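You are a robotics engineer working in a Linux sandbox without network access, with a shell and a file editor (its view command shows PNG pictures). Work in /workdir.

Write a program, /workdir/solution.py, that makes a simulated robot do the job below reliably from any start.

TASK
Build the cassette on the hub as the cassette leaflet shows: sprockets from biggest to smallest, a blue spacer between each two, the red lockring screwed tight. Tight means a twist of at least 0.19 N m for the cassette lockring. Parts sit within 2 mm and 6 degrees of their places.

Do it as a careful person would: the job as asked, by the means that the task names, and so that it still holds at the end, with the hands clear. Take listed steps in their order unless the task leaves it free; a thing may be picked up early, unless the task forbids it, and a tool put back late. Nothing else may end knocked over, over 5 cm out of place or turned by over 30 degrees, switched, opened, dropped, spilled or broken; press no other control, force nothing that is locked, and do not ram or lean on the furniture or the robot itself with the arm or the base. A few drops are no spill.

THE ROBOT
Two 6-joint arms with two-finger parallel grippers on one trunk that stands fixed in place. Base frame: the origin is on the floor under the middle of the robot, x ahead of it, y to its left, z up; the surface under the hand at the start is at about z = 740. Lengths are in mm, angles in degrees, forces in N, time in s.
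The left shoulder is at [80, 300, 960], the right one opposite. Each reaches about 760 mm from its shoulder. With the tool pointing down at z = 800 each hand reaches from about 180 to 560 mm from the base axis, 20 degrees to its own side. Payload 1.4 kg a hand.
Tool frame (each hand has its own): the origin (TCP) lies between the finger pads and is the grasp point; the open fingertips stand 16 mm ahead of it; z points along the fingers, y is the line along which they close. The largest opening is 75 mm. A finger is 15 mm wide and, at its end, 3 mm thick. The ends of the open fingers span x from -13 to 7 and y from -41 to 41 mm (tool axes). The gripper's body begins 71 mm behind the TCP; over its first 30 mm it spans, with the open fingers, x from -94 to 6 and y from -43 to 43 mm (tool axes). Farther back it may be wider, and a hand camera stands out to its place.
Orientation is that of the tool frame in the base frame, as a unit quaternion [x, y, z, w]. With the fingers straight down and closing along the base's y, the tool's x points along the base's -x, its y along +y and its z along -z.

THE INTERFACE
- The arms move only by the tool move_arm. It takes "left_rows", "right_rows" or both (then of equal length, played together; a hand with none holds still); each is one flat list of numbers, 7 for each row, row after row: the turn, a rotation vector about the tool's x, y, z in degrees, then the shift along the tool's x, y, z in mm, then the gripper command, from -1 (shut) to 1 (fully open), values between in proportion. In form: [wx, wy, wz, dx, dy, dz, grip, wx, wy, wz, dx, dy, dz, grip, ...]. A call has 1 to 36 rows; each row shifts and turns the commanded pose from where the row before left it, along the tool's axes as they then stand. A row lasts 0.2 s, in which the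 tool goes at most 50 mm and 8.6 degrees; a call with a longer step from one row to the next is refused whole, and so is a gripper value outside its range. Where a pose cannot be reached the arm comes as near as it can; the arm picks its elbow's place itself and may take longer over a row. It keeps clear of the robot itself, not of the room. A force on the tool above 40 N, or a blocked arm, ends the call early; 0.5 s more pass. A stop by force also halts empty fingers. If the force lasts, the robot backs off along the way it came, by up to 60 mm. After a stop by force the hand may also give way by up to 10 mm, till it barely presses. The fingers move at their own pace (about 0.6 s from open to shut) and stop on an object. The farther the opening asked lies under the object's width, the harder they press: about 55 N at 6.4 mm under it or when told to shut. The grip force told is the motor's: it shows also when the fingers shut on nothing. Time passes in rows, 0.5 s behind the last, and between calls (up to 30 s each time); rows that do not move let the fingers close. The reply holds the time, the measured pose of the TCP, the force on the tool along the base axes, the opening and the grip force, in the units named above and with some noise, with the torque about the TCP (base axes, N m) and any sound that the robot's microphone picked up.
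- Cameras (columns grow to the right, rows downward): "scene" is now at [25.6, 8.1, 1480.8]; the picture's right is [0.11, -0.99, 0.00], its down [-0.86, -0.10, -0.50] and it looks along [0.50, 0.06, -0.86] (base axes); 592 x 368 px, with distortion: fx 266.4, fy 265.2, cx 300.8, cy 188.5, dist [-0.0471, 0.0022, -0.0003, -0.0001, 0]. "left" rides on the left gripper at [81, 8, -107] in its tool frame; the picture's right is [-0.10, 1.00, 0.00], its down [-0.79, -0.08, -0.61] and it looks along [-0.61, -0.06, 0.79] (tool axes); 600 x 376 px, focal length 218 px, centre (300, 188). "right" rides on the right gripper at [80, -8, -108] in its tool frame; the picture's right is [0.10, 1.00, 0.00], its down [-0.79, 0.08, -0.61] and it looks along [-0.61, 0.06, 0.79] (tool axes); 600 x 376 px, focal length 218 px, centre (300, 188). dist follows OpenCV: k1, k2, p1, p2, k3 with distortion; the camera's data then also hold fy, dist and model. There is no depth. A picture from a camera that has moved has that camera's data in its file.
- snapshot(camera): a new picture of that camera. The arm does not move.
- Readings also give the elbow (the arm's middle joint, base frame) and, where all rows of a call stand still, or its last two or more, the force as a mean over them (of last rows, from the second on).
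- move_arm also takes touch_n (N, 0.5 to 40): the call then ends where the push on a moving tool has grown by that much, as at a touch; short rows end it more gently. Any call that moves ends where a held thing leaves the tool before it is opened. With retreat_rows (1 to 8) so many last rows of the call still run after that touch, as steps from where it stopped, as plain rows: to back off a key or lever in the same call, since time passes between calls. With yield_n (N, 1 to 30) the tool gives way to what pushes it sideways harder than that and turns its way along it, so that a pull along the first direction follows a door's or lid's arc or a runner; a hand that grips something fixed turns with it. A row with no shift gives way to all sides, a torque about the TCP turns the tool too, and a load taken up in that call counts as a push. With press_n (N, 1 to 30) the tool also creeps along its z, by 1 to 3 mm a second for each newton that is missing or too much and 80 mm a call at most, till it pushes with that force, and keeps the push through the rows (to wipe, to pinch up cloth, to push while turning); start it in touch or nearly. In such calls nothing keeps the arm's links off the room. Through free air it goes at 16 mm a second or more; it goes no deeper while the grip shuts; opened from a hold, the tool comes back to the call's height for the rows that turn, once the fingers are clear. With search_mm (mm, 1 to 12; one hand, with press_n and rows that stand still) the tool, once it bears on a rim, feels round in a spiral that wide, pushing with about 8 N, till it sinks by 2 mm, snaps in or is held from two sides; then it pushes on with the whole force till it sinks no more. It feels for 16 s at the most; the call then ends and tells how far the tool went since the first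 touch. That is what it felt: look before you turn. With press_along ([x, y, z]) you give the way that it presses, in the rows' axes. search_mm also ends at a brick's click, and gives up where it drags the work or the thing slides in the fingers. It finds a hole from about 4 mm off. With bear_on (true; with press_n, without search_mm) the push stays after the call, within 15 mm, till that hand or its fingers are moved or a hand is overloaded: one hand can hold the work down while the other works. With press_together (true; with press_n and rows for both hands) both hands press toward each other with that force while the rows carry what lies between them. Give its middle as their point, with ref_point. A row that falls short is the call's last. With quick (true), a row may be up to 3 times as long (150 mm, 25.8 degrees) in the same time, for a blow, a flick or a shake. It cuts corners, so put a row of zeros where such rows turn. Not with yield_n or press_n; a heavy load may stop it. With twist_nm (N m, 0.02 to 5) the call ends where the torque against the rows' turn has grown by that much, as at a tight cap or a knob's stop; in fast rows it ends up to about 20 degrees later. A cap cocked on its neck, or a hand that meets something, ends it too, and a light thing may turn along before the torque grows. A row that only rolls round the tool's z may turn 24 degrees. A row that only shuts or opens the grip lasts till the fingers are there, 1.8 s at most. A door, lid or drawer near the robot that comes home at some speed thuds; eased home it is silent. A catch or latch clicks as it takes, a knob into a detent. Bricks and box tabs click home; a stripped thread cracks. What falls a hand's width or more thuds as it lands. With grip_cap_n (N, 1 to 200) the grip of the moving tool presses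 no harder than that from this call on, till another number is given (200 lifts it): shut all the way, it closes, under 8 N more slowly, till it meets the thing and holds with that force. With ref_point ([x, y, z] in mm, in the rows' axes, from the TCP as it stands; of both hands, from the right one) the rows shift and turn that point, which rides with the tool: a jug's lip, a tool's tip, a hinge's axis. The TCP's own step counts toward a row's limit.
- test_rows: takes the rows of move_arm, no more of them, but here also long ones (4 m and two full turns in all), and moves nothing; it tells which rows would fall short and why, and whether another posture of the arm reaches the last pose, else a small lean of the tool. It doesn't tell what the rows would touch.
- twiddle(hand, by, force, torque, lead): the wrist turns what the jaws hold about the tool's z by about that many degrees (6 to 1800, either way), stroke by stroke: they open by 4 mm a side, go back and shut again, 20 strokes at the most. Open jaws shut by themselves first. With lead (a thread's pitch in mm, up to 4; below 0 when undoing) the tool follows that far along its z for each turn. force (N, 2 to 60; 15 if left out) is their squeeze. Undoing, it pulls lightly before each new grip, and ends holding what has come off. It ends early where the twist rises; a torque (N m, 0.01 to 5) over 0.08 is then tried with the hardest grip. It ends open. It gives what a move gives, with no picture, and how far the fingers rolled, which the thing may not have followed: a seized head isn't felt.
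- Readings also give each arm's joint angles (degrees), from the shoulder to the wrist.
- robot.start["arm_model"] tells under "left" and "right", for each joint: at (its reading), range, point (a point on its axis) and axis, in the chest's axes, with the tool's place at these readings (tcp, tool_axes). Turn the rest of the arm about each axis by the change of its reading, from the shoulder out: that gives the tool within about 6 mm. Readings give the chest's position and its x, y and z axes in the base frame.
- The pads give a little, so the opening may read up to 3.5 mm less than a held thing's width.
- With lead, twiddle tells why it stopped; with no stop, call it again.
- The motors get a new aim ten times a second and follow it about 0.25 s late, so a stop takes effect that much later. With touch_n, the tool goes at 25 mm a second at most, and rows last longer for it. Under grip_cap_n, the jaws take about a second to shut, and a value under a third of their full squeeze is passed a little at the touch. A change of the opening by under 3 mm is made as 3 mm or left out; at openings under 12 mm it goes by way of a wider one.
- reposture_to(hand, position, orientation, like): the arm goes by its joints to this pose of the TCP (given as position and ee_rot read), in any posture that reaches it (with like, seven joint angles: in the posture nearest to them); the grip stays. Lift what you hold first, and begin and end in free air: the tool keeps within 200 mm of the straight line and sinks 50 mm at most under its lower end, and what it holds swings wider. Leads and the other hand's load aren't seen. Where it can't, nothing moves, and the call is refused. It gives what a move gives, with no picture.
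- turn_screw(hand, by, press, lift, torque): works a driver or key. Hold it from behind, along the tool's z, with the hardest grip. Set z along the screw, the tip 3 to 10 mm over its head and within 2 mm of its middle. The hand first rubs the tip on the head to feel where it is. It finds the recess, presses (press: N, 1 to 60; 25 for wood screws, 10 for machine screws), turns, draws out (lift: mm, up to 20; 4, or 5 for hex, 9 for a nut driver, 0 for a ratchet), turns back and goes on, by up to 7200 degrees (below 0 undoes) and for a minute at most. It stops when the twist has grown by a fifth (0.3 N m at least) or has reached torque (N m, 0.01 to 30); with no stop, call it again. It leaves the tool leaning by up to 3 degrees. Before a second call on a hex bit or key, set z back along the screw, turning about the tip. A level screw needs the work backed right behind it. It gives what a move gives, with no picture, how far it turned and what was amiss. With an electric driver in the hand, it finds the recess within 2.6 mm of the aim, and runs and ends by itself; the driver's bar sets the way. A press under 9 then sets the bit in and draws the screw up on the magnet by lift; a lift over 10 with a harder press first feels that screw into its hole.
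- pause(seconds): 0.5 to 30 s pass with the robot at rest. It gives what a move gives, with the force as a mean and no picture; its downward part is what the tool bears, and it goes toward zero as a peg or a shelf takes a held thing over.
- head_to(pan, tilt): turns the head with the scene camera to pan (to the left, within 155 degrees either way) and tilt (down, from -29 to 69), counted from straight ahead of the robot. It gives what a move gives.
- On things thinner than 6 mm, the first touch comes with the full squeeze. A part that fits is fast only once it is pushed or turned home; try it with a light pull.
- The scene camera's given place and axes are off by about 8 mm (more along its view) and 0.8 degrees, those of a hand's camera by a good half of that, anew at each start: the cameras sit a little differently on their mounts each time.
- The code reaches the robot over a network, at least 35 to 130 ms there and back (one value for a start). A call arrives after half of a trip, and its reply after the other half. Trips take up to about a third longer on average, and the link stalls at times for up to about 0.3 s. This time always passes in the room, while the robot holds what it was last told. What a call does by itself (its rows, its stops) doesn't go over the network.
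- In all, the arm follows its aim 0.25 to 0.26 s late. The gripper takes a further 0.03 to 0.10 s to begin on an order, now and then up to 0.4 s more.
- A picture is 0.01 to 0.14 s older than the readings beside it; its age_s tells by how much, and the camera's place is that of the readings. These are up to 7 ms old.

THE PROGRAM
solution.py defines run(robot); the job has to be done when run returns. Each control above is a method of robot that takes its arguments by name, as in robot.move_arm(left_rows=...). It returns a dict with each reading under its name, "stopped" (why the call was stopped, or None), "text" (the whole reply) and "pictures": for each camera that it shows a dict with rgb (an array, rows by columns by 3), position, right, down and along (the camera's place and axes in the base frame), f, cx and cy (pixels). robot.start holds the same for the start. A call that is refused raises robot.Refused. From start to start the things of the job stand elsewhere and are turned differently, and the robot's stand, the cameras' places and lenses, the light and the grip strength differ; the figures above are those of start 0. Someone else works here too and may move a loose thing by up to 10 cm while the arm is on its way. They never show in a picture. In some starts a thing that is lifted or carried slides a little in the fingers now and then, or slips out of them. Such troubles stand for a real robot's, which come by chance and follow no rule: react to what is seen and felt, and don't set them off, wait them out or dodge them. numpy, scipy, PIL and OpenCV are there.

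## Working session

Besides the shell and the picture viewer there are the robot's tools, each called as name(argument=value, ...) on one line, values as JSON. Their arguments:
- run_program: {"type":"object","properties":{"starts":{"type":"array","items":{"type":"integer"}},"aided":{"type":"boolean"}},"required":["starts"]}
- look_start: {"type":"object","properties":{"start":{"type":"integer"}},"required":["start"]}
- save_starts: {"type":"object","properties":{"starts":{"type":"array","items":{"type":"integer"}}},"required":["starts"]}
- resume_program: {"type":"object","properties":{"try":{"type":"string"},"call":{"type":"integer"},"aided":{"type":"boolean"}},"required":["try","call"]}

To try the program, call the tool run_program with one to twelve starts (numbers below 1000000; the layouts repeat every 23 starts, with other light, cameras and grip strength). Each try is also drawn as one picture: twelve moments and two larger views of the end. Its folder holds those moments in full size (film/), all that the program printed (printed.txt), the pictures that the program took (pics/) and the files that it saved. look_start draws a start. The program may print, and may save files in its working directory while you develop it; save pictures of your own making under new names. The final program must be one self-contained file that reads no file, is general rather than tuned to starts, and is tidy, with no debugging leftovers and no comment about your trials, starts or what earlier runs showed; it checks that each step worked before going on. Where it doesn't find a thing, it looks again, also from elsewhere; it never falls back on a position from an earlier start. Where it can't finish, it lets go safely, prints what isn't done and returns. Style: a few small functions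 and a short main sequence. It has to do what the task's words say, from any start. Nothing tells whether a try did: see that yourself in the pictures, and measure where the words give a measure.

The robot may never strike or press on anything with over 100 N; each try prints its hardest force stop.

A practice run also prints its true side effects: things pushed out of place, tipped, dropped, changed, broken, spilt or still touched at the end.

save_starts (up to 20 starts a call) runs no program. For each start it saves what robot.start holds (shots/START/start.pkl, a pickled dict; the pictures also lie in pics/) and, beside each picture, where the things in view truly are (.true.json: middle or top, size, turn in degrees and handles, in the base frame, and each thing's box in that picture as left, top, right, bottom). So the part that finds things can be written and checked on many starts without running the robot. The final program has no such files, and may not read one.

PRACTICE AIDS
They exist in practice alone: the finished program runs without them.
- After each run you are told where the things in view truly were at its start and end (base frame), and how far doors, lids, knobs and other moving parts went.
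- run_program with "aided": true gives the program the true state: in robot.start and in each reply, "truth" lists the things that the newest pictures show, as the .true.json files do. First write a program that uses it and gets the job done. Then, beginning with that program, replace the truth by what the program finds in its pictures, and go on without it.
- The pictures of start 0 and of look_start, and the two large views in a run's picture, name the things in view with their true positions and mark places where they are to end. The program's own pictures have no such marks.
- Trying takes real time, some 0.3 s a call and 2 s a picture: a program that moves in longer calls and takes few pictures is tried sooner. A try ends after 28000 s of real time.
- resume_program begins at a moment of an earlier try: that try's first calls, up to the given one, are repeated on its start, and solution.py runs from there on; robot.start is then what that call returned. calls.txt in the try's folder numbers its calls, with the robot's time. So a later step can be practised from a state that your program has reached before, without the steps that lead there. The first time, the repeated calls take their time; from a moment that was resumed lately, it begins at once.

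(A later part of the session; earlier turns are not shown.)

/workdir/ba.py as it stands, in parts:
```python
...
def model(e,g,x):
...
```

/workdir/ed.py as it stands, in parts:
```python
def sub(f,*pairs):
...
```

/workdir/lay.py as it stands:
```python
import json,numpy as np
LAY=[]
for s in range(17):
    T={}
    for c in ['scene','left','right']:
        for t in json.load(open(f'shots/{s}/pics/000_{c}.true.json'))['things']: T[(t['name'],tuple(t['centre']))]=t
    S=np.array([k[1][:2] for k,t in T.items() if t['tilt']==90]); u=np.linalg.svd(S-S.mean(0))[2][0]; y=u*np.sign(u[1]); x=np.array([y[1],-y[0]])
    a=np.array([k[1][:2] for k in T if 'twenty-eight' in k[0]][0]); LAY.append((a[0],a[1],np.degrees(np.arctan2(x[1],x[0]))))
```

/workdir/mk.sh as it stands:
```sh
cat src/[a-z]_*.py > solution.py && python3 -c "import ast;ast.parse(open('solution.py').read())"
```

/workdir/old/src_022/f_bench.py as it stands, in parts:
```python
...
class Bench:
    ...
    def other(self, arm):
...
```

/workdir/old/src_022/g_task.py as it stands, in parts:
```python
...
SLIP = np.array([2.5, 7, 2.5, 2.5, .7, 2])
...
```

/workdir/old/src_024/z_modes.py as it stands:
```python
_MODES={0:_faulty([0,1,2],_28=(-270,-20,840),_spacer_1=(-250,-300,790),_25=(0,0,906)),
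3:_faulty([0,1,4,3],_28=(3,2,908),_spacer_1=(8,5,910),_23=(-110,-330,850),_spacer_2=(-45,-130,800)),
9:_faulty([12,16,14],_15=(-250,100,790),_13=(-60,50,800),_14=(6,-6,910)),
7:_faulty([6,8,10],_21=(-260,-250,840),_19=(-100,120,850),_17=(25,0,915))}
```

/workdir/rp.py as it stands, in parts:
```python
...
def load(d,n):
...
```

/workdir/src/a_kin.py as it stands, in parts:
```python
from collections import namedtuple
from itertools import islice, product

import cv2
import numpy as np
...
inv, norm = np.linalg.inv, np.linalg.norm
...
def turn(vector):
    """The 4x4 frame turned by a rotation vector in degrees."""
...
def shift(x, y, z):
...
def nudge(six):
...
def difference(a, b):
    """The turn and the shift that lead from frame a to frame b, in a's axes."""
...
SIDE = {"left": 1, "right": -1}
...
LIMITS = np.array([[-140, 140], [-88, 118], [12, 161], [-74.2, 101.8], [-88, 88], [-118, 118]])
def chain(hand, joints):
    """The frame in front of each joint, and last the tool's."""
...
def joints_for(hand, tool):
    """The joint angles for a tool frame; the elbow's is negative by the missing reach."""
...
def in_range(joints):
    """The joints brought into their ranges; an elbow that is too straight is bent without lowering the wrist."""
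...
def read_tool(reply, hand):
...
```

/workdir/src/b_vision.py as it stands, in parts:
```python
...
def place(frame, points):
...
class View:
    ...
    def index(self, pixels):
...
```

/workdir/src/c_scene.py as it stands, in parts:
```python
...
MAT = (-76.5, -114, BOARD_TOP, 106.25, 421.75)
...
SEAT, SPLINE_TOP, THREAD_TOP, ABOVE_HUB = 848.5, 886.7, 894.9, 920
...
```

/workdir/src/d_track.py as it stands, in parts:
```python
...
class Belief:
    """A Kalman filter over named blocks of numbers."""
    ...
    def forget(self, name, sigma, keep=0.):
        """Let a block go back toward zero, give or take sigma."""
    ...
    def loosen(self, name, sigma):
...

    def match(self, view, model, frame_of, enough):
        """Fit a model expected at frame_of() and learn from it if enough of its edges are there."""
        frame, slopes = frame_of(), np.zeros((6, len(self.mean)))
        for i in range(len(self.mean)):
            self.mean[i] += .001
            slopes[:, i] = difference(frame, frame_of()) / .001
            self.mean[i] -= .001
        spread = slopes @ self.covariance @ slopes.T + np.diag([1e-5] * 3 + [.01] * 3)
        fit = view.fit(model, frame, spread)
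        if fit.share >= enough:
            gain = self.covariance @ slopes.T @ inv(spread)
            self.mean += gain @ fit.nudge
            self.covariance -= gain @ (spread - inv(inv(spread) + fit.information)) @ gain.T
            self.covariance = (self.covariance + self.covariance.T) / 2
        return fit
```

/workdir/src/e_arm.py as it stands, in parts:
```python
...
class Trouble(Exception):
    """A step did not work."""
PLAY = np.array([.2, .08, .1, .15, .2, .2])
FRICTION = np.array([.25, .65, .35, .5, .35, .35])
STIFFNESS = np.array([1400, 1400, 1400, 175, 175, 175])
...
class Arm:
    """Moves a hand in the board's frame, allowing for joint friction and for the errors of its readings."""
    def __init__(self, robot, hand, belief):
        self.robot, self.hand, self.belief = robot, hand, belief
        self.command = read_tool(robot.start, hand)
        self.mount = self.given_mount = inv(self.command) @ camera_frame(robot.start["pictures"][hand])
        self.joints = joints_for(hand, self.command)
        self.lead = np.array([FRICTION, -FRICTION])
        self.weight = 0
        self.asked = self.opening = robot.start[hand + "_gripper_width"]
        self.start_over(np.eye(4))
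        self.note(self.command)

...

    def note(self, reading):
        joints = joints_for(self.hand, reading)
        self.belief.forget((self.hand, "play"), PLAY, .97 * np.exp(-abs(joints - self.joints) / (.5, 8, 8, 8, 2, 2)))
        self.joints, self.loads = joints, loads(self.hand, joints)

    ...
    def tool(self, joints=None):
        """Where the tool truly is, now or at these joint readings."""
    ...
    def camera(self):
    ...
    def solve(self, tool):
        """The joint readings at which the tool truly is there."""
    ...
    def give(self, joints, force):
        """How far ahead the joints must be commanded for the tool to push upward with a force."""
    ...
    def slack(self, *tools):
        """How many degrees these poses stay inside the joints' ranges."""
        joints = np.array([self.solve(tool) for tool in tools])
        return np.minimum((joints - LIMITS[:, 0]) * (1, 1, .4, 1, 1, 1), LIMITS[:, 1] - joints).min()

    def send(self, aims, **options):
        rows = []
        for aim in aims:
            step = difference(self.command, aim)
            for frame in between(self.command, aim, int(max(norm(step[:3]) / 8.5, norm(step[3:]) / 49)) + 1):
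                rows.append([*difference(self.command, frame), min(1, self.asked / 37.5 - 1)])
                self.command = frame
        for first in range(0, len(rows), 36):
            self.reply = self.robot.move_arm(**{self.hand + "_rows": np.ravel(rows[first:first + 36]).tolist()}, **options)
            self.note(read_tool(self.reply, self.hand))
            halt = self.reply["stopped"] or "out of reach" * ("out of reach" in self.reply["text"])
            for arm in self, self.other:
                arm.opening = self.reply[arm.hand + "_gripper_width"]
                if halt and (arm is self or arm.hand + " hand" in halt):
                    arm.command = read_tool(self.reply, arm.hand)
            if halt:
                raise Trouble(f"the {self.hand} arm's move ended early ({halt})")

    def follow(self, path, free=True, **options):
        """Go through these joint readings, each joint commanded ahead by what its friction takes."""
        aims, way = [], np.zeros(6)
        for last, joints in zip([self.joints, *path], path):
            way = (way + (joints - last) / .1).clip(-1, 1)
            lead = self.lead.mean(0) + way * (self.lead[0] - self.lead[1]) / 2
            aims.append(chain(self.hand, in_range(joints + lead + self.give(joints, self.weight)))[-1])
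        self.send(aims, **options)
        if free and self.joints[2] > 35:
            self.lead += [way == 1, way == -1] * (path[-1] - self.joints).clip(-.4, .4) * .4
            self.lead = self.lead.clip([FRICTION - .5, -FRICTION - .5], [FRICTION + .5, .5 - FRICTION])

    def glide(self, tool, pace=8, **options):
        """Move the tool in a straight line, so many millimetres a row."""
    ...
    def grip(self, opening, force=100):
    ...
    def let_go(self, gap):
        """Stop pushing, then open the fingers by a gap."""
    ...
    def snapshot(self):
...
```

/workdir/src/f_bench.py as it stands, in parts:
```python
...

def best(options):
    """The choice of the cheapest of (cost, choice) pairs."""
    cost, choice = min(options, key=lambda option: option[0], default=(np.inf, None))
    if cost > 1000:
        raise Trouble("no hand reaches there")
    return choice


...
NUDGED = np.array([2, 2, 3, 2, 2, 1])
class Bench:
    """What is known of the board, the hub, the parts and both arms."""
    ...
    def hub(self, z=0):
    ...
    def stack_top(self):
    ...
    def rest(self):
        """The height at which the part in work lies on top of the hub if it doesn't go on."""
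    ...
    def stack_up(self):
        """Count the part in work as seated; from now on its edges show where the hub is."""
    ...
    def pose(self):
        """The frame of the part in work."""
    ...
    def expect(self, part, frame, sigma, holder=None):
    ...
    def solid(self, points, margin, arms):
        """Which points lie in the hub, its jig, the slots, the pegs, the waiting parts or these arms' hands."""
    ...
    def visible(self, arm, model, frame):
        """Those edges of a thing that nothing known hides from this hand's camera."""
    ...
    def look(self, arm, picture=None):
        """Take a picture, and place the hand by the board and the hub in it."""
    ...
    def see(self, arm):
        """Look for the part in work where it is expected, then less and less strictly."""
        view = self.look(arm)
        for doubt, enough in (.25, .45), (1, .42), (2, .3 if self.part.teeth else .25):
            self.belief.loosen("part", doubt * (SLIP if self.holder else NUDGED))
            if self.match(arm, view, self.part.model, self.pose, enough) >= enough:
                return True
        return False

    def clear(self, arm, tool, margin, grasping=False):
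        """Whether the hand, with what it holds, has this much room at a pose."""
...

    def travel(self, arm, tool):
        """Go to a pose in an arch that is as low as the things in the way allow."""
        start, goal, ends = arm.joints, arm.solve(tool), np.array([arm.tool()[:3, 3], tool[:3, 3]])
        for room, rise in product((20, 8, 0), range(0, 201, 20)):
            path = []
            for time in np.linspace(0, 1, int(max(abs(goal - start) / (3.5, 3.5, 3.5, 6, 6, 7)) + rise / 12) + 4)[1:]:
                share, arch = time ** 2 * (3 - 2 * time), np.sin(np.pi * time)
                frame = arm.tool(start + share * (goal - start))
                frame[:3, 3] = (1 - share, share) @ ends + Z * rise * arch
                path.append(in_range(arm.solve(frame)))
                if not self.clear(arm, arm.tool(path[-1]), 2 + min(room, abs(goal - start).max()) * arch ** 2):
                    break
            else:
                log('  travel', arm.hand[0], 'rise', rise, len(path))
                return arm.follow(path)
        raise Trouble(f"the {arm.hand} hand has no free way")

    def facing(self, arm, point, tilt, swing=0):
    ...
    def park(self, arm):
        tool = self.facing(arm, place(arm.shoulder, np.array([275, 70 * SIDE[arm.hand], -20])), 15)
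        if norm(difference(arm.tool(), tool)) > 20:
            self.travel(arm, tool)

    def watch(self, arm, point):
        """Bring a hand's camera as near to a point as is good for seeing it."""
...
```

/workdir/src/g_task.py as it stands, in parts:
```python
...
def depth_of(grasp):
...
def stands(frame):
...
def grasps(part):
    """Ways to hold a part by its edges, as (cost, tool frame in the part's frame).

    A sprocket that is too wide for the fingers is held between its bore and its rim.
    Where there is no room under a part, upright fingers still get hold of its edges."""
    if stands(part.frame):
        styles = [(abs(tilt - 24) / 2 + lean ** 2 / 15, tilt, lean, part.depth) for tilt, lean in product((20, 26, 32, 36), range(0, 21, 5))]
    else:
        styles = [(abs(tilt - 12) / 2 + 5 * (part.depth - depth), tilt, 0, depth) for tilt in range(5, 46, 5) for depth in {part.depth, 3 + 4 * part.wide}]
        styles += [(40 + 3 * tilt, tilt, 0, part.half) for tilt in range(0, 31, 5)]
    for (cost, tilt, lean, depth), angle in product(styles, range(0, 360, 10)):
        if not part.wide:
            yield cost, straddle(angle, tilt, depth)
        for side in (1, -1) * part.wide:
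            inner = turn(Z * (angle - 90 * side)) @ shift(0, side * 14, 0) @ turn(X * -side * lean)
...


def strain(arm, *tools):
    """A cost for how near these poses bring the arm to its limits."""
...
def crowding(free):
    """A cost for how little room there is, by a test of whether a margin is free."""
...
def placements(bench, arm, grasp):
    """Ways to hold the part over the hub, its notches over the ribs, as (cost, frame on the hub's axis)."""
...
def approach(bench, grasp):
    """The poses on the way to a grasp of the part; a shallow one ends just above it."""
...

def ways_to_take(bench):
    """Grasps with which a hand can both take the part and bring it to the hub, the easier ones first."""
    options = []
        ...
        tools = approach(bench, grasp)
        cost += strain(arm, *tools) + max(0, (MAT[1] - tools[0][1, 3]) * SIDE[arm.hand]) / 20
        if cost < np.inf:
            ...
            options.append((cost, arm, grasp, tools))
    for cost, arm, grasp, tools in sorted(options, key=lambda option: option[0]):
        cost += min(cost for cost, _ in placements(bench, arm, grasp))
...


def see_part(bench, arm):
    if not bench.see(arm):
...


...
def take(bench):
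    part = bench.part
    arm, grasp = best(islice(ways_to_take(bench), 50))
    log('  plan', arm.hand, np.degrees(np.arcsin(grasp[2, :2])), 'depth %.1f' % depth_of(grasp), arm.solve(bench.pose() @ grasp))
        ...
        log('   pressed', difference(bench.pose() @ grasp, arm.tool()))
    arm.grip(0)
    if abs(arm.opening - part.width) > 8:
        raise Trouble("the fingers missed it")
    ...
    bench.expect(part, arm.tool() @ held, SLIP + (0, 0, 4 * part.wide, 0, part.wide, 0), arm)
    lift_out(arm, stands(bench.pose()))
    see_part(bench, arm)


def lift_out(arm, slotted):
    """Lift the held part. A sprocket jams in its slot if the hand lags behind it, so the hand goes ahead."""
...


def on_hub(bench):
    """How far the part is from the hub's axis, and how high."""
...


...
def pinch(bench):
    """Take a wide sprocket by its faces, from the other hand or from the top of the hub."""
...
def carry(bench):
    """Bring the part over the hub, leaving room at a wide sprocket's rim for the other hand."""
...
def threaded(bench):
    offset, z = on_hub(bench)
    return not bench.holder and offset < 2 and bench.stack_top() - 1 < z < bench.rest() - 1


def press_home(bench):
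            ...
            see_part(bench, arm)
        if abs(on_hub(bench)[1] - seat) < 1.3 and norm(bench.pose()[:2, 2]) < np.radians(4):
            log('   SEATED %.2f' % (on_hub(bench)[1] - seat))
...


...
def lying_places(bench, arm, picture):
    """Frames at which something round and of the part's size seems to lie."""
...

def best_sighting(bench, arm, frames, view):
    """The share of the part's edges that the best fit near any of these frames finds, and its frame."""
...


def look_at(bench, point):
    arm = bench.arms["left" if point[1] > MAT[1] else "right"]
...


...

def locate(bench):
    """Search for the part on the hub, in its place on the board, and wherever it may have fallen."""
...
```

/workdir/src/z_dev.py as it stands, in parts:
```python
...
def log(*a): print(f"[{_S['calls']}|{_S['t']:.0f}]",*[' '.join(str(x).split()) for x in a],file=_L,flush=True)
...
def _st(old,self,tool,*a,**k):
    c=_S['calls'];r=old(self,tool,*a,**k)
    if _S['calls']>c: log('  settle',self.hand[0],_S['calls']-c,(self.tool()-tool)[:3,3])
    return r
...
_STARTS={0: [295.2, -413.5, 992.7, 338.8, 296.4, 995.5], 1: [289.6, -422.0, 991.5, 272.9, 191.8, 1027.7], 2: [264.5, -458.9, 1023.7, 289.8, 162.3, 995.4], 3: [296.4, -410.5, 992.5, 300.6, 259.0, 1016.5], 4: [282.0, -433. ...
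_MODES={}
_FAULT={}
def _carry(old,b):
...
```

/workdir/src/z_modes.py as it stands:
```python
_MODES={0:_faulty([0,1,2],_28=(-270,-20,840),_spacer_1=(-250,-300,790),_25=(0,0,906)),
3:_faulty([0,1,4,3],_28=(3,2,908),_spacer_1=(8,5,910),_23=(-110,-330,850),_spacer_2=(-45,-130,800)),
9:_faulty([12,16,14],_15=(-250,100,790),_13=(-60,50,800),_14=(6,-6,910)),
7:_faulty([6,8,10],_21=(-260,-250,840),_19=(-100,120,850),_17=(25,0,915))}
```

```bash
cd /workdir && cat ed.py && cat > x.py <<'E'
from ed import *
sub('d_track','''    def match(self, view,''','''    def correct(self, slopes, surprise, sigma):
        """Learn from measurements that differ by surprise from what was expected; outliers count less."""
        spread = slopes @ self.covariance @ slopes.T + sigma ** 2 * np.eye(len(slopes))
        gain, most = self.covariance @ slopes.T @ inv(spread), 2 * np.sqrt(spread.diagonal())
        self.mean += gain @ surprise.clip(-most, most)
        self.covariance -= gain @ spread @ gain.T

    def match(self, view,''')
sub('e_arm','FRICTION = np.array([.25, .65, .35, .5, .35, .35])','FRICTION = np.array([.22, .75, .42, .4, .32, .3])')
sub('e_arm','''        self.command = read_tool(robot.start, hand)
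''','''        self.lag = Belief()
        self.resume(robot.start)
        self.lag.forget("friction", np.full(6, .1))
        self.lag.forget("bias", np.full(6, .25))
''')
sub('e_arm','''        self.lead = np.array([FRICTION, -FRICTION])
''','')
sub('e_arm','''    def note(self, reading):
        joints = joints_for(self.hand, reading)
''','''    def resume(self, reply):
        """Rows count from the robot's commanded pose, which is only roughly the pose that it reads."""
        self.command = self.anchor = read_tool(reply, self.hand)
        self.lag.forget("command", [.5, .5, .5, 3, 3, 3])

    def note(self, reading):
        joints = joints_for(self.hand, reading)
        self.lag.forget("bias", np.full(6, .25), .97 * np.exp(-abs(joints - self.joints).max() / 30))
''')
sub('e_arm','''                    arm.command = read_tool(self.reply, arm.hand)
''','''                    arm.resume(self.reply)
''')
sub('e_arm','''            lead = self.lead.mean(0) + way * (self.lead[0] - self.lead[1]) / 2
            aims.append(chain(self.hand, in_range(joints + lead + self.give(joints, self.weight)))[-1])
        self.send(aims, **options)
        if free and self.joints[2] > 35:
            self.lead += [way == 1, way == -1] * (path[-1] - self.joints).clip(-.4, .4) * .4
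            self.lead = self.lead.clip([FRICTION - .5, -FRICTION - .5], [FRICTION + .5, .5 - FRICTION])
''','''            aim = joints + way * (FRICTION + self.lag["friction"]) + self.lag["bias"] + self.give(joints, self.weight)
            aims.append(self.commanded(in_range(aim), self.lag["command"]))
        self.send(aims, **options)
        self.lag.loosen("command", [.01, .01, .01, .15, .15, .15])
        if free and self.joints[2] > 25 and np.allclose(aim, in_range(aim)):
            nudged = [joints_for(self.hand, self.commanded(self.joints, step)) - self.joints for step in np.eye(6) * .01]
            slopes, moving = np.c_[np.transpose(nudged) * 100, np.diag(way), np.eye(6)], abs(way) == 1
            self.lag.correct(slopes[moving], (path[-1] - self.joints)[moving], .25 if len(path) < 5 else .6)
''')
sub('e_arm','''    def follow(self, path''','''    def commanded(self, joints, error):
        return self.anchor @ nudge(error) @ inv(self.anchor) @ chain(self.hand, joints)[-1]

    def follow(self, path''')
sub('e_arm','''        """How many degrees these poses stay inside the joints' ranges."""
        joints = np.array([self.solve(tool) for tool in tools])
        return np.minimum((joints - LIMITS[:, 0]) * (1, 1, .4, 1, 1, 1), LIMITS[:, 1] - joints).min()
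''','''        """How many degrees these poses stay inside the joints' ranges and off the robot's body."""
        joints = np.array([self.solve(tool) for tool in tools])
        wrist = chain(self.hand, joints[-1, :3])[-1, :3, 3]
        body = max(wrist[0] - 210, wrist[2] - 960) / 4
        return min(body, np.minimum((joints - LIMITS[:, 0]) * (1, 1, .4, 1, 1, 1), LIMITS[:, 1] - joints).min())
''')
sub('f_bench','''        view = self.look(arm)
        for doubt, enough in (.25, .45), (1, .42), (2, .3 if self.part.teeth else .25):
            self.belief.loosen("part", doubt * (SLIP if self.holder else NUDGED))
            if self.match(arm, view, self.part.model, self.pose, enough) >= enough:
                return True
        return False
''','''        view, belief, enough = self.look(arm), self.belief, .3 if self.part.teeth else .25
        before, trials = (belief.mean, belief.covariance), []
        for doubt in .25, 1, 2.3:
            belief.mean, belief.covariance = map(np.copy, before)
            belief.loosen("part", doubt * (SLIP if self.holder else NUDGED))
            share = self.match(arm, view, self.part.model, self.pose, enough)
            trials.append((share >= enough, share - .04 * doubt, belief.mean, belief.covariance))
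            if share > .52:
                break
        seen, _, belief.mean, belief.covariance = max(trials, key=lambda trial: trial[:2])
        return seen
''')
sub('f_bench','''    def travel(self, arm, tool):
        """Go to a pose in an arch that is as low as the things in the way allow."""''','''    def route(self, arm, tool):
        """The way to a pose in an arch that is as low as the things in the way allow, if there is one."""''')
sub('f_bench','''                return arm.follow(path)
        raise Trouble(f"the {arm.hand} hand has no free way")
''','''                return path

    def travel(self, arm, tool):
        path = self.route(arm, tool)
        if not path:
            raise Trouble(f"the {arm.hand} hand has no free way")
        arm.follow(path)
''')
sub('f_bench','np.array([275, 70 * SIDE[arm.hand], -20])','np.array([255, 125 * SIDE[arm.hand], -20])')
sub('g_task','''lean ** 2 / 15, tilt, lean, part.depth) for tilt, lean in product((20, 26, 32, 36), range(0, 21, 5))]''','''lean ** 2 / 4, tilt, lean, part.depth) for tilt, lean in product((20, 26, 32, 35, 38), range(0, 13, 3))]''')
sub('g_task','product(styles, range(0, 360, 10)):','product(styles, range(0, 360, 5 if stands(part.frame) else 10)):')
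sub('g_task','''    arm.grip(0)
    if abs(arm.opening - part.width) > 8:''','''    arm.grip(0, 22 if part.wide else 100)
    if abs(arm.opening - part.width) > 8:''')
sub('g_task','lift_out(arm, stands(bench.pose()))','lift_out(arm)')
s=open('src/g_task.py').read();a=s.index('def lift_out');b=s.index('def on_hub')
open('src/g_task.py','w').write(s[:a]+'''def lift_out(arm):
    """Lift the held part straight up; if it jams, let it go."""
    start = arm.tool()
    arm.follow([arm.solve(shift(0, 0, z) @ start) for z in range(0, 33, 4)], free=False)
    log('   lifted', (arm.tool() - start)[:3, 3], arm.opening)
    if arm.tool()[2, 3] < start[2, 3] + 18:
        arm.glide(start, free=False)
        arm.let_go(14)
        raise Trouble("it is stuck")


'''+s[b:])
sub('g_task','''    return not bench.holder and offset < 2 and bench.stack_top() - 1 < z < bench.rest() - 1
''','''    return not bench.holder and offset < 2 and bench.stack_top() - 1 < z < bench.rest() - 1 and slant(bench) < 12


def slant(bench):
    return np.degrees(np.arccos(bench.pose()[2, 2].clip(-1, 1)))
''')
sub('g_task','norm(bench.pose()[:2, 2]) < np.radians(4)','slant(bench) < 4')
E
python3 x.py; sed -n '/^def take/,/^def on_hub/p' old/src_022/g_task.py | head -40
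```

```text
def sub(f,*pairs):
    s=open(f).read()
    for a,b in zip(pairs[::2],pairs[1::2]):
        assert a in s,a
        s=s.replace(a,b)
    open(f,'w').write(s)
def cut(f,a,b,new):
    s=open(f).read();i=s.index(a);j=s.index(b,i+1) if b else len(s);open(f,'w').write(s[:i]+new+s[j:])
def take(bench):
    part = bench.part
    arm, grasp = best(ways_to_take(bench))
    log('  plan', arm.hand, np.degrees(np.arcsin(grasp[2, :2])), arm.solve(bench.pose() @ grasp))
    bench.park(bench.other(arm))
    arm.asked = part.opening
    bench.travel(arm, approach(bench, grasp)[0])
    for stage, tolerance in (1, 2.5), (2, 1.2), (2, 1.5):
        if not bench.see(arm):
            raise Trouble("it is not where it was")
        arm.settle(approach(bench, grasp)[stage], tolerance)
        bench.belief.loosen("part", [.7, .7, .7, .5, .5, .5])
    arm.grip(0)
    if abs(arm.opening - part.width) > 6:
        raise Trouble("the fingers missed it")
    held = inv(arm.tool()) @ bench.pose()
    held[1, 3] = inv(grasp)[1, 3]
    bench.expect(part, arm.tool() @ held, SLIP + (0, 0, 4 * part.wide, 0, 0, 0), arm)
    arm.glide(shift(0, 0, 32) @ arm.tool(), 4, free=False)
    see_held(bench, arm)


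def see_held(bench, watcher):
    view = bench.look(watcher)
    for _ in range(3):
        if bench.match(watcher, view, bench.part.model, bench.pose, .35):
            return
        bench.belief.loosen("part", 1.5 * SLIP)
    raise Trouble("it is not in the fingers")


def on_hub(bench):Traceback (most recent call last):
  File "/workdir/x.py", line 2, in <module>
    sub('d_track','''    def match(self, view,''','''    def correct(self, slopes, surprise, sigma):
    ~~~^^^^^^^^^^^^^^^^^^^^^^^^^^^^^^^^^^^^^^^^^^^^^^^^^^^^^^^^^^^^^^^^^^^^^^^^^^^^^^^^^^^^^^^^^^^^^
            """Learn from measurements that differ by surprise from what was expected; outliers count less."""
            ^^^^^^^^^^^^^^^^^^^^^^^^^^^^^^^^^^^^^^^^^^^^^^^^^^^^^^^^^^^^^^^^^^^^^^^^^^^^^^^^^^^^^^^^^^^^^^^^^^
    ...<4 lines>...
    
    
        def match(self, view,''')
        ^^^^^^^^^^^^^^^^^^^^^^^^^
  File "/workdir/ed.py", line 2, in sub
    s=open(f).read()
      ~~~~^^^
FileNotFoundError: [Errno 2] No such file or directory: 'd_track'
```

```bash
cd /workdir && cat > ed.py <<'E'
def P(f): return f if '.' in f else f'src/{f}.py'
def sub(f,*pairs):
    f=P(f);s=open(f).read()
    for a,b in zip(pairs[::2],pairs[1::2]):
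        assert a in s,a
        s=s.replace(a,b)
    open(f,'w').write(s)
def cut(f,a,b,new):
    f=P(f);s=open(f).read();i=s.index(a);j=s.index(b,i+1) if b else len(s);open(f,'w').write(s[:i]+new+s[j:])
E
python3 x.py && cat > plan.py <<'E'
from dev import *
import dev,os;dev.log=lambda *a:None
def fake(s):
    r=type('R',(),{})();r.start=pickle.load(open(f'shots/{s}/start.pkl','rb'));x,y,a=LAY[s]
    b=Bench(r)
    for arm in b.arms.values(): arm.shoulder=inv(shift(x,y,0)@turn(Z*a))@arm.shoulder
    for arm in b.arms.values(): arm.note(chain(arm.hand,[SIDE[arm.hand]*20,0,90,70,0,0])[-1])
    return b
if __name__=='__main__':
  out=[]
  def fo(self,path,**k):
      d=abs(np.diff([self.joints,*path],axis=0)).max();self.note(chain(self.hand,in_range(path[-1]))[-1]);self.opening=self.asked or (1.6 if self.opening==24 or self.opening<2 else b.part.width)
      if d>14: out.append('JUMP%d'%d)
  Arm.follow=fo;Bench.see=Bench.look=lambda *a:True
  def lg(*a):
      if 'travel' in a[0] and a[3]>60: out.append(f'{a[1]}{a[3]}')
      if 'plan' in a[0] and len(a)>3: q=a[4];out.append(a[1][0].upper()+'t%.0fl%.0f'%tuple(abs(a[2]))+'k%.0f'%np.minimum((q-LIMITS[:,0])*(1,1,.4,1,1,1),LIMITS[:,1]-q).min())
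  dev.log=lg
  for s in map(int,sys.argv[1:]):
    b=fake(s);t=time.time();out=[]
    while b.waiting:
        p=b.waiting[0];b.expect(p,p.frame,np.ones(6))
        if p.wide or os.environ.get('ALL'):
          out.append('| '+(str(p.teeth) if p.teeth else p.name[0]))
          try:
            take(b);carry(b)
            if p.wide: pinch(b);b.watch(b.holder.other,b.hub(SPLINE_TOP)[:3,3])
          except Trouble as e: out.append(f'!!{e}')
        b.expect(p,b.hub(b.stack_top()+1),SLIP);b.stack_up()
    print(s,' '.join(out),round(time.time()-t),flush=True)
E
export OMP_NUM_THREADS=1; (timeout 560 python3 plan.py 0 2 4 6 8 10 12 14 16 > v/p0.txt 2>&1 & timeout 560 python3 plan.py 1 3 5 7 9 11 13 15 > v/p1.txt 2>&1; wait); cat v/p0.txt v/p1.txt
```

```text
0 | 28 Lt32l3k9 l80 | 25 Lt35l3k3 | 23 Rt32l3k11 | 21 Rt38l6k10 | 19 Lt38l6k10 | 17 Rt38l3k11 r80 31
2 | 28 Lt26l3k17 l80 | 25 Lt26l3k11 | 23 Rt35l3k7 | 21 Rt37l9k6 | 19 Lt38l3k14 | 17 Rt38l6k10 r80 32
4 | 28 Lt35l3k12 l80 | 25 Lt38l3k11 | 23 Rt38l3k7 | 21 Rt37l9k7 | 19 Lt38l6k13 | 17 Rt38l6k8 r80 34
6 | 28 Lt32l3k12 l80 | 25 Lt38l3k12 | 23 Rt38l3k5 | 21 Lt26l0k8 !!the left hand has no free way | 19 Lt38l6k13 | 17 Rt38l6k7 r80 36
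8 | 28 Lt32l3k9 l80 | 25 Lt35l3k3 | 23 Rt32l3k11 | 21 Rt38l6k6 | 19 Lt38l6k11 | 17 Rt38l6k10 r80 31
10 | 28 Lt32l3k12 l80 | 25 Lt38l3k12 | 23 Rt35l3k9 | 21 Rt37l9k9 | 19 Lt38l6k13 | 17 Rt38l6k8 r80 33
12 | 28 Lt32l3k11 l80 | 25 Lt26l3k10 | 23 Rt38l3k9 | 21 Lt32l0k6 !!the left hand has no free way | 19 Lt38l6k15 | 17 Rt35l3k11 r80 34
14 | 28 Lt32l3k11 l80 | 25 Lt32l3k13 | 23 Rt35l3k5 | 21 Lt32l0k6 !!the left hand has no free way | 19 Lt35l6k11 | 17 Lt26l3k10 l140 l80 34
16 | 28 Lt35l3k9 l80 | 25 Lt35l0k12 | 23 Rt32l3k10 | 21 Rt38l3k10 | 19 Lt35l6k9 | 17 Rt35l6k13 29
1 | 28 Lt32l3k9 l80 | 25 Lt38l3k7 | 23 Rt35l3k9 | 21 Rt38l6k9 | 19 Lt38l6k12 | 17 Rt38l3k11 r80 31
3 | 28 Lt38l3k13 l80 | 25 Lt26l3k14 | 23 Rt35l3k8 | 21 Rt38l6k8 | 19 Lt35l6k14 | 17 Lt26l3k14 l140 l80 31
5 | 28 Lt32l3k11 l80 | 25 Lt32l3k13 | 23 Rt35l3k5 | 21 Lt32l0k7 !!the left hand has no free way | 19 Lt38l6k14 | 17 Rt35l6k14 r120 r100 34
7 | 28 Lt32l0k13 l80 | 25 Lt35l3k9 | 23 Rt26l3k16 | 21 Rt38l6k12 | 19 Lt35l3k16 | 17 Rt35l6k12 35
9 | 28 Lt32l3k12 l80 | 25 Lt35l3k12 | 23 Rt32l3k12 | 21 Rt38l3k8 | 19 Lt38l6k13 | 17 Rt35l3k12 r80 31
11 | 28 Lt32l3k10 l80 | 25 Lt35l0k12 | 23 Rt32l3k8 | 21 Rt38l3k8 | 19 Lt35l6k12 | 17 Rt26l3k12 r100 r80 31
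13 | 28 Rt35l3k12 r120 r80 | 25 Lt38l6k11 | 23 Rt38l3k9 | 21 Rt38l6k6 | 19 Lt38l6k6 | 17 Rt35l3k11 r80 31
15 | 28 Lt38l3k11 l80 | 25 Lt35l3k12 | 23 Rt35l3k11 | 21 Rt38l6k10 | 19 Lt38l6k11 | 17 Rt35l3k12 r80 32
```

```bash
cd /workdir && cat > x.py <<'E'
from ed import *
cut('g_task','def best_sighting','def look_at','''def possible(bench, arm, frame):
    """Whether a sighting can be true: not seen edge on, not one of the other parts, and not inside the hub."""
    eye, points = (inv(frame) @ arm.camera())[:3, 3], place(frame, bench.part.model[:, :3])
    others = [(inv(frame) @ other.frame)[:3, 3] for other in bench.waiting[1:]]
    mistaken = any(norm(other) < 60 and norm(np.cross(other, eye)) < 18 * norm(eye) for other in others)
    return eye[2] > .33 * norm(eye) and not mistaken and bench.solid(points[points[:, 2] > 775], -2, ()).sum() < 9


def best_sighting(bench, arm, frames, view):
    """The share of the part's edges that the best fit near any of these frames finds, and its frame."""
    part, fits = bench.part, [(0, frames[0])]
    for frame, angle in product(frames, range(0, 360 if part.teeth else 1, 40)):
        frame = frame @ turn(Z * angle)
        fit = view.fit(bench.visible(arm, part.model, frame), inv(arm.camera()) @ frame, np.diag([8, 8, 10, 4, 4, 6]) ** 2)
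        if possible(bench, arm, frame @ nudge(fit.nudge)):
            fits.append((fit.share, frame @ nudge(fit.nudge)))
    return max(fits, key=lambda fit: fit[0])


''')
cut('g_task','def look_at','def locate','''def look_at(bench, frame):
    """Take a picture of the face of a part at this frame."""
    arm = bench.arms["left" if frame[1, 3] > MAT[1] else "right"]
    bench.park(arm.other)
    bench.watch(arm, place(frame, 60 * Z) - 60 * Z)
    return arm, arm.snapshot()


def sightings(bench, last):
    """Look at one spot after the other, and at what seems to be the part again from near."""
    hub = bench.hub(SPLINE_TOP)
    frames = [last, bench.part.home] + [bench.hub(z) @ turn(Z * 30) for z in np.linspace(bench.stack_top(), bench.rest() + 2, 4)]
    spots = [last if stands(last) else shift(*last[:2, 3], 830)] * int(norm((last - hub)[:2, 3]) > 90)
    spots += [shift(0, y, 0) @ hub for y in (20, -20)] + [shift(x, MAT[1] + y, 850) for x in (-60, -260) for y in (120, -120, 350, -350)]
    for spot in spots:
        arm, picture = look_at(bench, spot)
        view = bench.look(arm, picture)
        share, frame = best_sighting(bench, arm, frames + list(lying_places(bench, arm, picture)), view)
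        log('  sighting %.2f' % share, frame[:3, 3], np.degrees(frame[:2, 2]))
        if share > .35:
            arm, picture = look_at(bench, frame)
            yield best_sighting(bench, arm, [frame], bench.look(arm, picture))


''')
sub('g_task','* SIDE[arm.hand]) / 20','* SIDE[arm.hand]) / (4 if stands(bench.pose()) else 20)')
sub('z_dev',"""r=old(self,tool,*a,**k)
    if _S['calls']>c: log('  settle',self.hand[0],_S['calls']-c,(self.tool()-tool)[:3,3])""","""r=old(self,tool,*a,**k)
    if _S['calls']>c: log('  settle',self.hand[0],_S['calls']-c,(self.tool()-tool)[:3,3],'lag',self.lag['command'])""")
open('src/z_modes.py','w').write('_MODES={}\n')
E
python3 x.py; export OMP_NUM_THREADS=1; (timeout 560 python3 plan.py 6 12 14 > v/p0.txt 2>&1 & timeout 560 python3 plan.py 3 5 13 > v/p1.txt 2>&1; wait); cat v/p0.txt v/p1.txt; cat sr.py | cut -c1-220
```

```text
6 | 28 Lt32l3k12 l80 | 25 Lt38l3k12 | 23 Rt38l3k5 | 21 Lt26l0k8 !!the left hand has no free way | 19 Lt38l6k13 | 17 Rt38l6k7 r80 32
12 | 28 Lt32l3k11 l80 | 25 Lt26l3k10 | 23 Rt38l3k9 | 21 Rt38l6k9 | 19 Lt38l6k15 | 17 Rt35l3k11 r80 36
14 | 28 Lt32l3k11 l80 | 25 Lt32l3k13 | 23 Rt35l3k5 | 21 Rt37l9k8 | 19 Lt35l6k11 | 17 Rt35l3k8 r80 36
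3 | 28 Lt38l3k13 l80 | 25 Lt26l3k14 | 23 Rt35l3k8 | 21 Rt38l6k8 | 19 Lt35l6k14 | 17 Rt26l3k9 r80 r80 29
5 | 28 Lt32l3k11 l80 | 25 Lt32l3k13 | 23 Rt35l3k5 | 21 Rt38l6k8 | 19 Lt38l6k14 | 17 Rt37l9k12 35
13 | 28 Lt32l3k4 l80 | 25 Lt38l6k11 | 23 Rt38l3k9 | 21 Rt38l6k6 | 19 Lt38l6k6 | 17 Rt35l3k11 r80 34
from rp import *
def views(d,st,pics):
    T=pickle.load(open(d+'/trace.pkl','rb'));b=load(d,st);b.expect(b.part,np.eye(4),NUDGED)
    for l in open(d+'/log.txt'):
        m=re.search(r'pic(\d+) (.)',l)
        if m and int(m[1]) in pics:
            n=int(m[1]);arm=b.arms['left' if m[2]=='l' else 'right']
            for e in T:
                if st<e['call']<n: a=b.arms[e['hand']];a.joints=e['q'];a.loads=loads(a.hand,a.joints);a.opening=e['w']
            c=chain(arm.hand,arm.joints)[-1]@arm.given_mount;p=dict(pic(d,n),position=c[:3,3],right=c[:3,0],down=c[:3,1],along=c[:3,2]);yield n,b,arm,p,b.look(arm,p)
```

```bash
cd /workdir && cat > x.py <<'E'
from ed import *
cut('g_task','def ways_to_take','def see_part','''def ways_to_take(bench, arm):
    """Grasps with which a hand can both take the part and bring it to the hub, the easier ones first."""
    pose, options = bench.pose(), []
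    crossing = max(0, (MAT[1] - pose[1, 3]) * SIDE[arm.hand]) / (2 if stands(pose) else 20)
    for cost, grasp in grasps(bench.part):
        tools = approach(bench, grasp)
        cost += strain(arm, *tools) + crossing
        if cost < np.inf:
            cost += 15 * sum(norm(difference(tool, tools[-1])) < 15 for tool in bench.part.tried)
            options.append((cost, grasp, tools))
    for cost, grasp, tools in sorted(options, key=itemgetter(0)):
        if bench.clear(arm, tools[-1], 2, True):
            cost += min(cost for cost, _ in placements(bench, arm, grasp))
            cost += crowding(lambda margin: all(bench.clear(arm, tool, margin, True) for tool in tools))
            if cost < IMPOSSIBLE:
                yield cost, arm, grasp


def reach_for_part(bench):
    """Bring a hand near the part, for the easiest grasp to which there is a free way."""
    options = [option for arm in bench.arms.values() for option in islice(ways_to_take(bench, arm), 40)]
    for _, arm, grasp in sorted(options, key=itemgetter(0)):
        bench.park(arm.other)
        arm.asked, tools = bench.part.opening, approach(bench, grasp)
        path = bench.route(arm, tools[0])
        if path:
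            log('  plan', arm.hand, np.degrees(np.arcsin(grasp[2, :2])), 'depth %.1f' % depth_of(grasp), arm.solve(tools[-1]), 'cost %.0f' % _)
            bench.part.tried.append(tools[-1])
            arm.follow(path)
            return arm, grasp
    raise Trouble("no hand reaches it")


''')
cut('g_task','    arm, grasp = best(islice(ways_to_take','    for stage, tolerance','    arm, grasp = reach_for_part(bench)\n')
sub('a_kin','from itertools import islice, product\n','from itertools import islice, product\nfrom operator import itemgetter\n')
sub('f_bench','def best(options):','IMPOSSIBLE = 1000\n\n\ndef best(options):','key=lambda option: option[0]','key=itemgetter(0)','if cost > 1000','if cost > IMPOSSIBLE','key=lambda trial: trial[:2]','key=itemgetter(0, 1)')
sub('g_task','key=lambda fit: fit[0]','key=itemgetter(0)')
E
python3 x.py; export OMP_NUM_THREADS=1; (ALL=1 timeout 560 python3 plan.py 6 12 0 > v/p0.txt 2>&1 & ALL=1 timeout 560 python3 plan.py 3 7 13 > v/p1.txt 2>&1; wait); cat v/p0.txt v/p1.txt; sh mk.sh
```

```text
6 | 28 Lt32l3k12 l80 | s Rt10l0k36 | 25 Lt38l3k12 | s Rt10l0k39 | 23 Rt38l3k5 | s Rt10l0k40 | 21 Rt37l9k6 | s Rt10l0k39 | 19 Lt38l6k13 | s Rt10l0k27 | 17 r100 Rt38l6k7 r80 | s Rt10l0k30 | 15 Lt20l0k33 | s Rt10l0k32 | 14 Lt20l0k33 | s Rt10l0k31 | 13 Lt20l0k32 | l l80 Lt35l0k36 l80 74
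12 | 28 Lt32l3k11 l80 | s Rt30l0k38 | 25 Lt26l3k10 | s Rt20l0k36 | 23 Rt38l3k9 | s Rt20l0k38 | 21 Rt38l6k9 | s Rt20l0k38 | 19 Lt38l6k15 | s Rt20l0k24 | 17 r100 Rt35l3k11 r80 | s Rt20l0k28 | 15 Lt20l0k32 | s Rt20l0k29 | 14 Lt20l0k31 | s Rt20l0k30 | 13 Lt20l0k31 | l l80 Lt35l0k36 l80 71
0 | 28 Lt32l3k9 l80 | s Rt20l0k33 | 25 Lt35l3k3 | s Rt20l0k36 | 23 Rt32l3k11 | s Rt20l0k37 | 21 Rt38l6k10 | s Rt20l0k36 | 19 Lt38l6k10 | s Rt20l0k24 | 17 r100 Rt38l3k11 r80 | s Rt20l0k27 | 15 Lt15l0k36 | s Rt20l0k28 | 14 Lt15l0k35 | s Rt20l0k27 | 13 Lt15l0k34 | l l80 Lt35l0k41 l80 74
3 | 28 Lt38l3k13 l80 | s Rt30l0k36 | 25 Lt26l3k14 | s Rt30l0k40 | 23 Rt35l3k8 | s Rt30l0k42 | 21 Rt38l6k8 | s Rt30l0k40 | 19 Lt35l6k14 | s Rt30l0k28 | 17 r120 Rt26l3k9 r80 | s Rt30l0k32 | 15 Lt15l0k27 | s Rt30l0k34 | 14 Lt15l0k24 | s Rt30l0k36 | 13 Lt15l0k28 | l l80 Lt15l0k26 l80 91
7 | 28 Lt32l0k13 l80 | s Rt20l0k31 | 25 Lt35l3k9 | s Rt20l0k31 | 23 Rt26l3k16 | s Rt20l0k30 | 21 Rt38l6k12 | s Rt20l0k27 | 19 Lt35l3k16 | s Rt20l0k20 | 17 Rt35l6k12 | s Rt20l0k21 | 15 Lt35l0k38 | s Rt20l0k19 | 14 Lt35l0k41 | s Rt20l0k16 | 13 Lt35l0k35 | l l80 Lt40l0k33 l80 74
13 | 28 Lt32l3k4 l80 | s Rt30l0k37 | 25 Lt38l6k11 | s Rt25l0k38 | 23 Rt38l3k9 | s Rt25l0k40 | 21 Rt38l6k6 | s Rt25l0k40 | 19 Lt38l6k6 | s Rt25l0k26 | 17 r100 Rt35l3k11 r80 | s Rt25l0k30 | 15 Lt10l0k36 | s Rt25l0k31 | 14 Lt10l0k34 | s Rt25l0k32 | 13 Lt10l0k36 | l l80 Lt5l0k31 l80 83
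```

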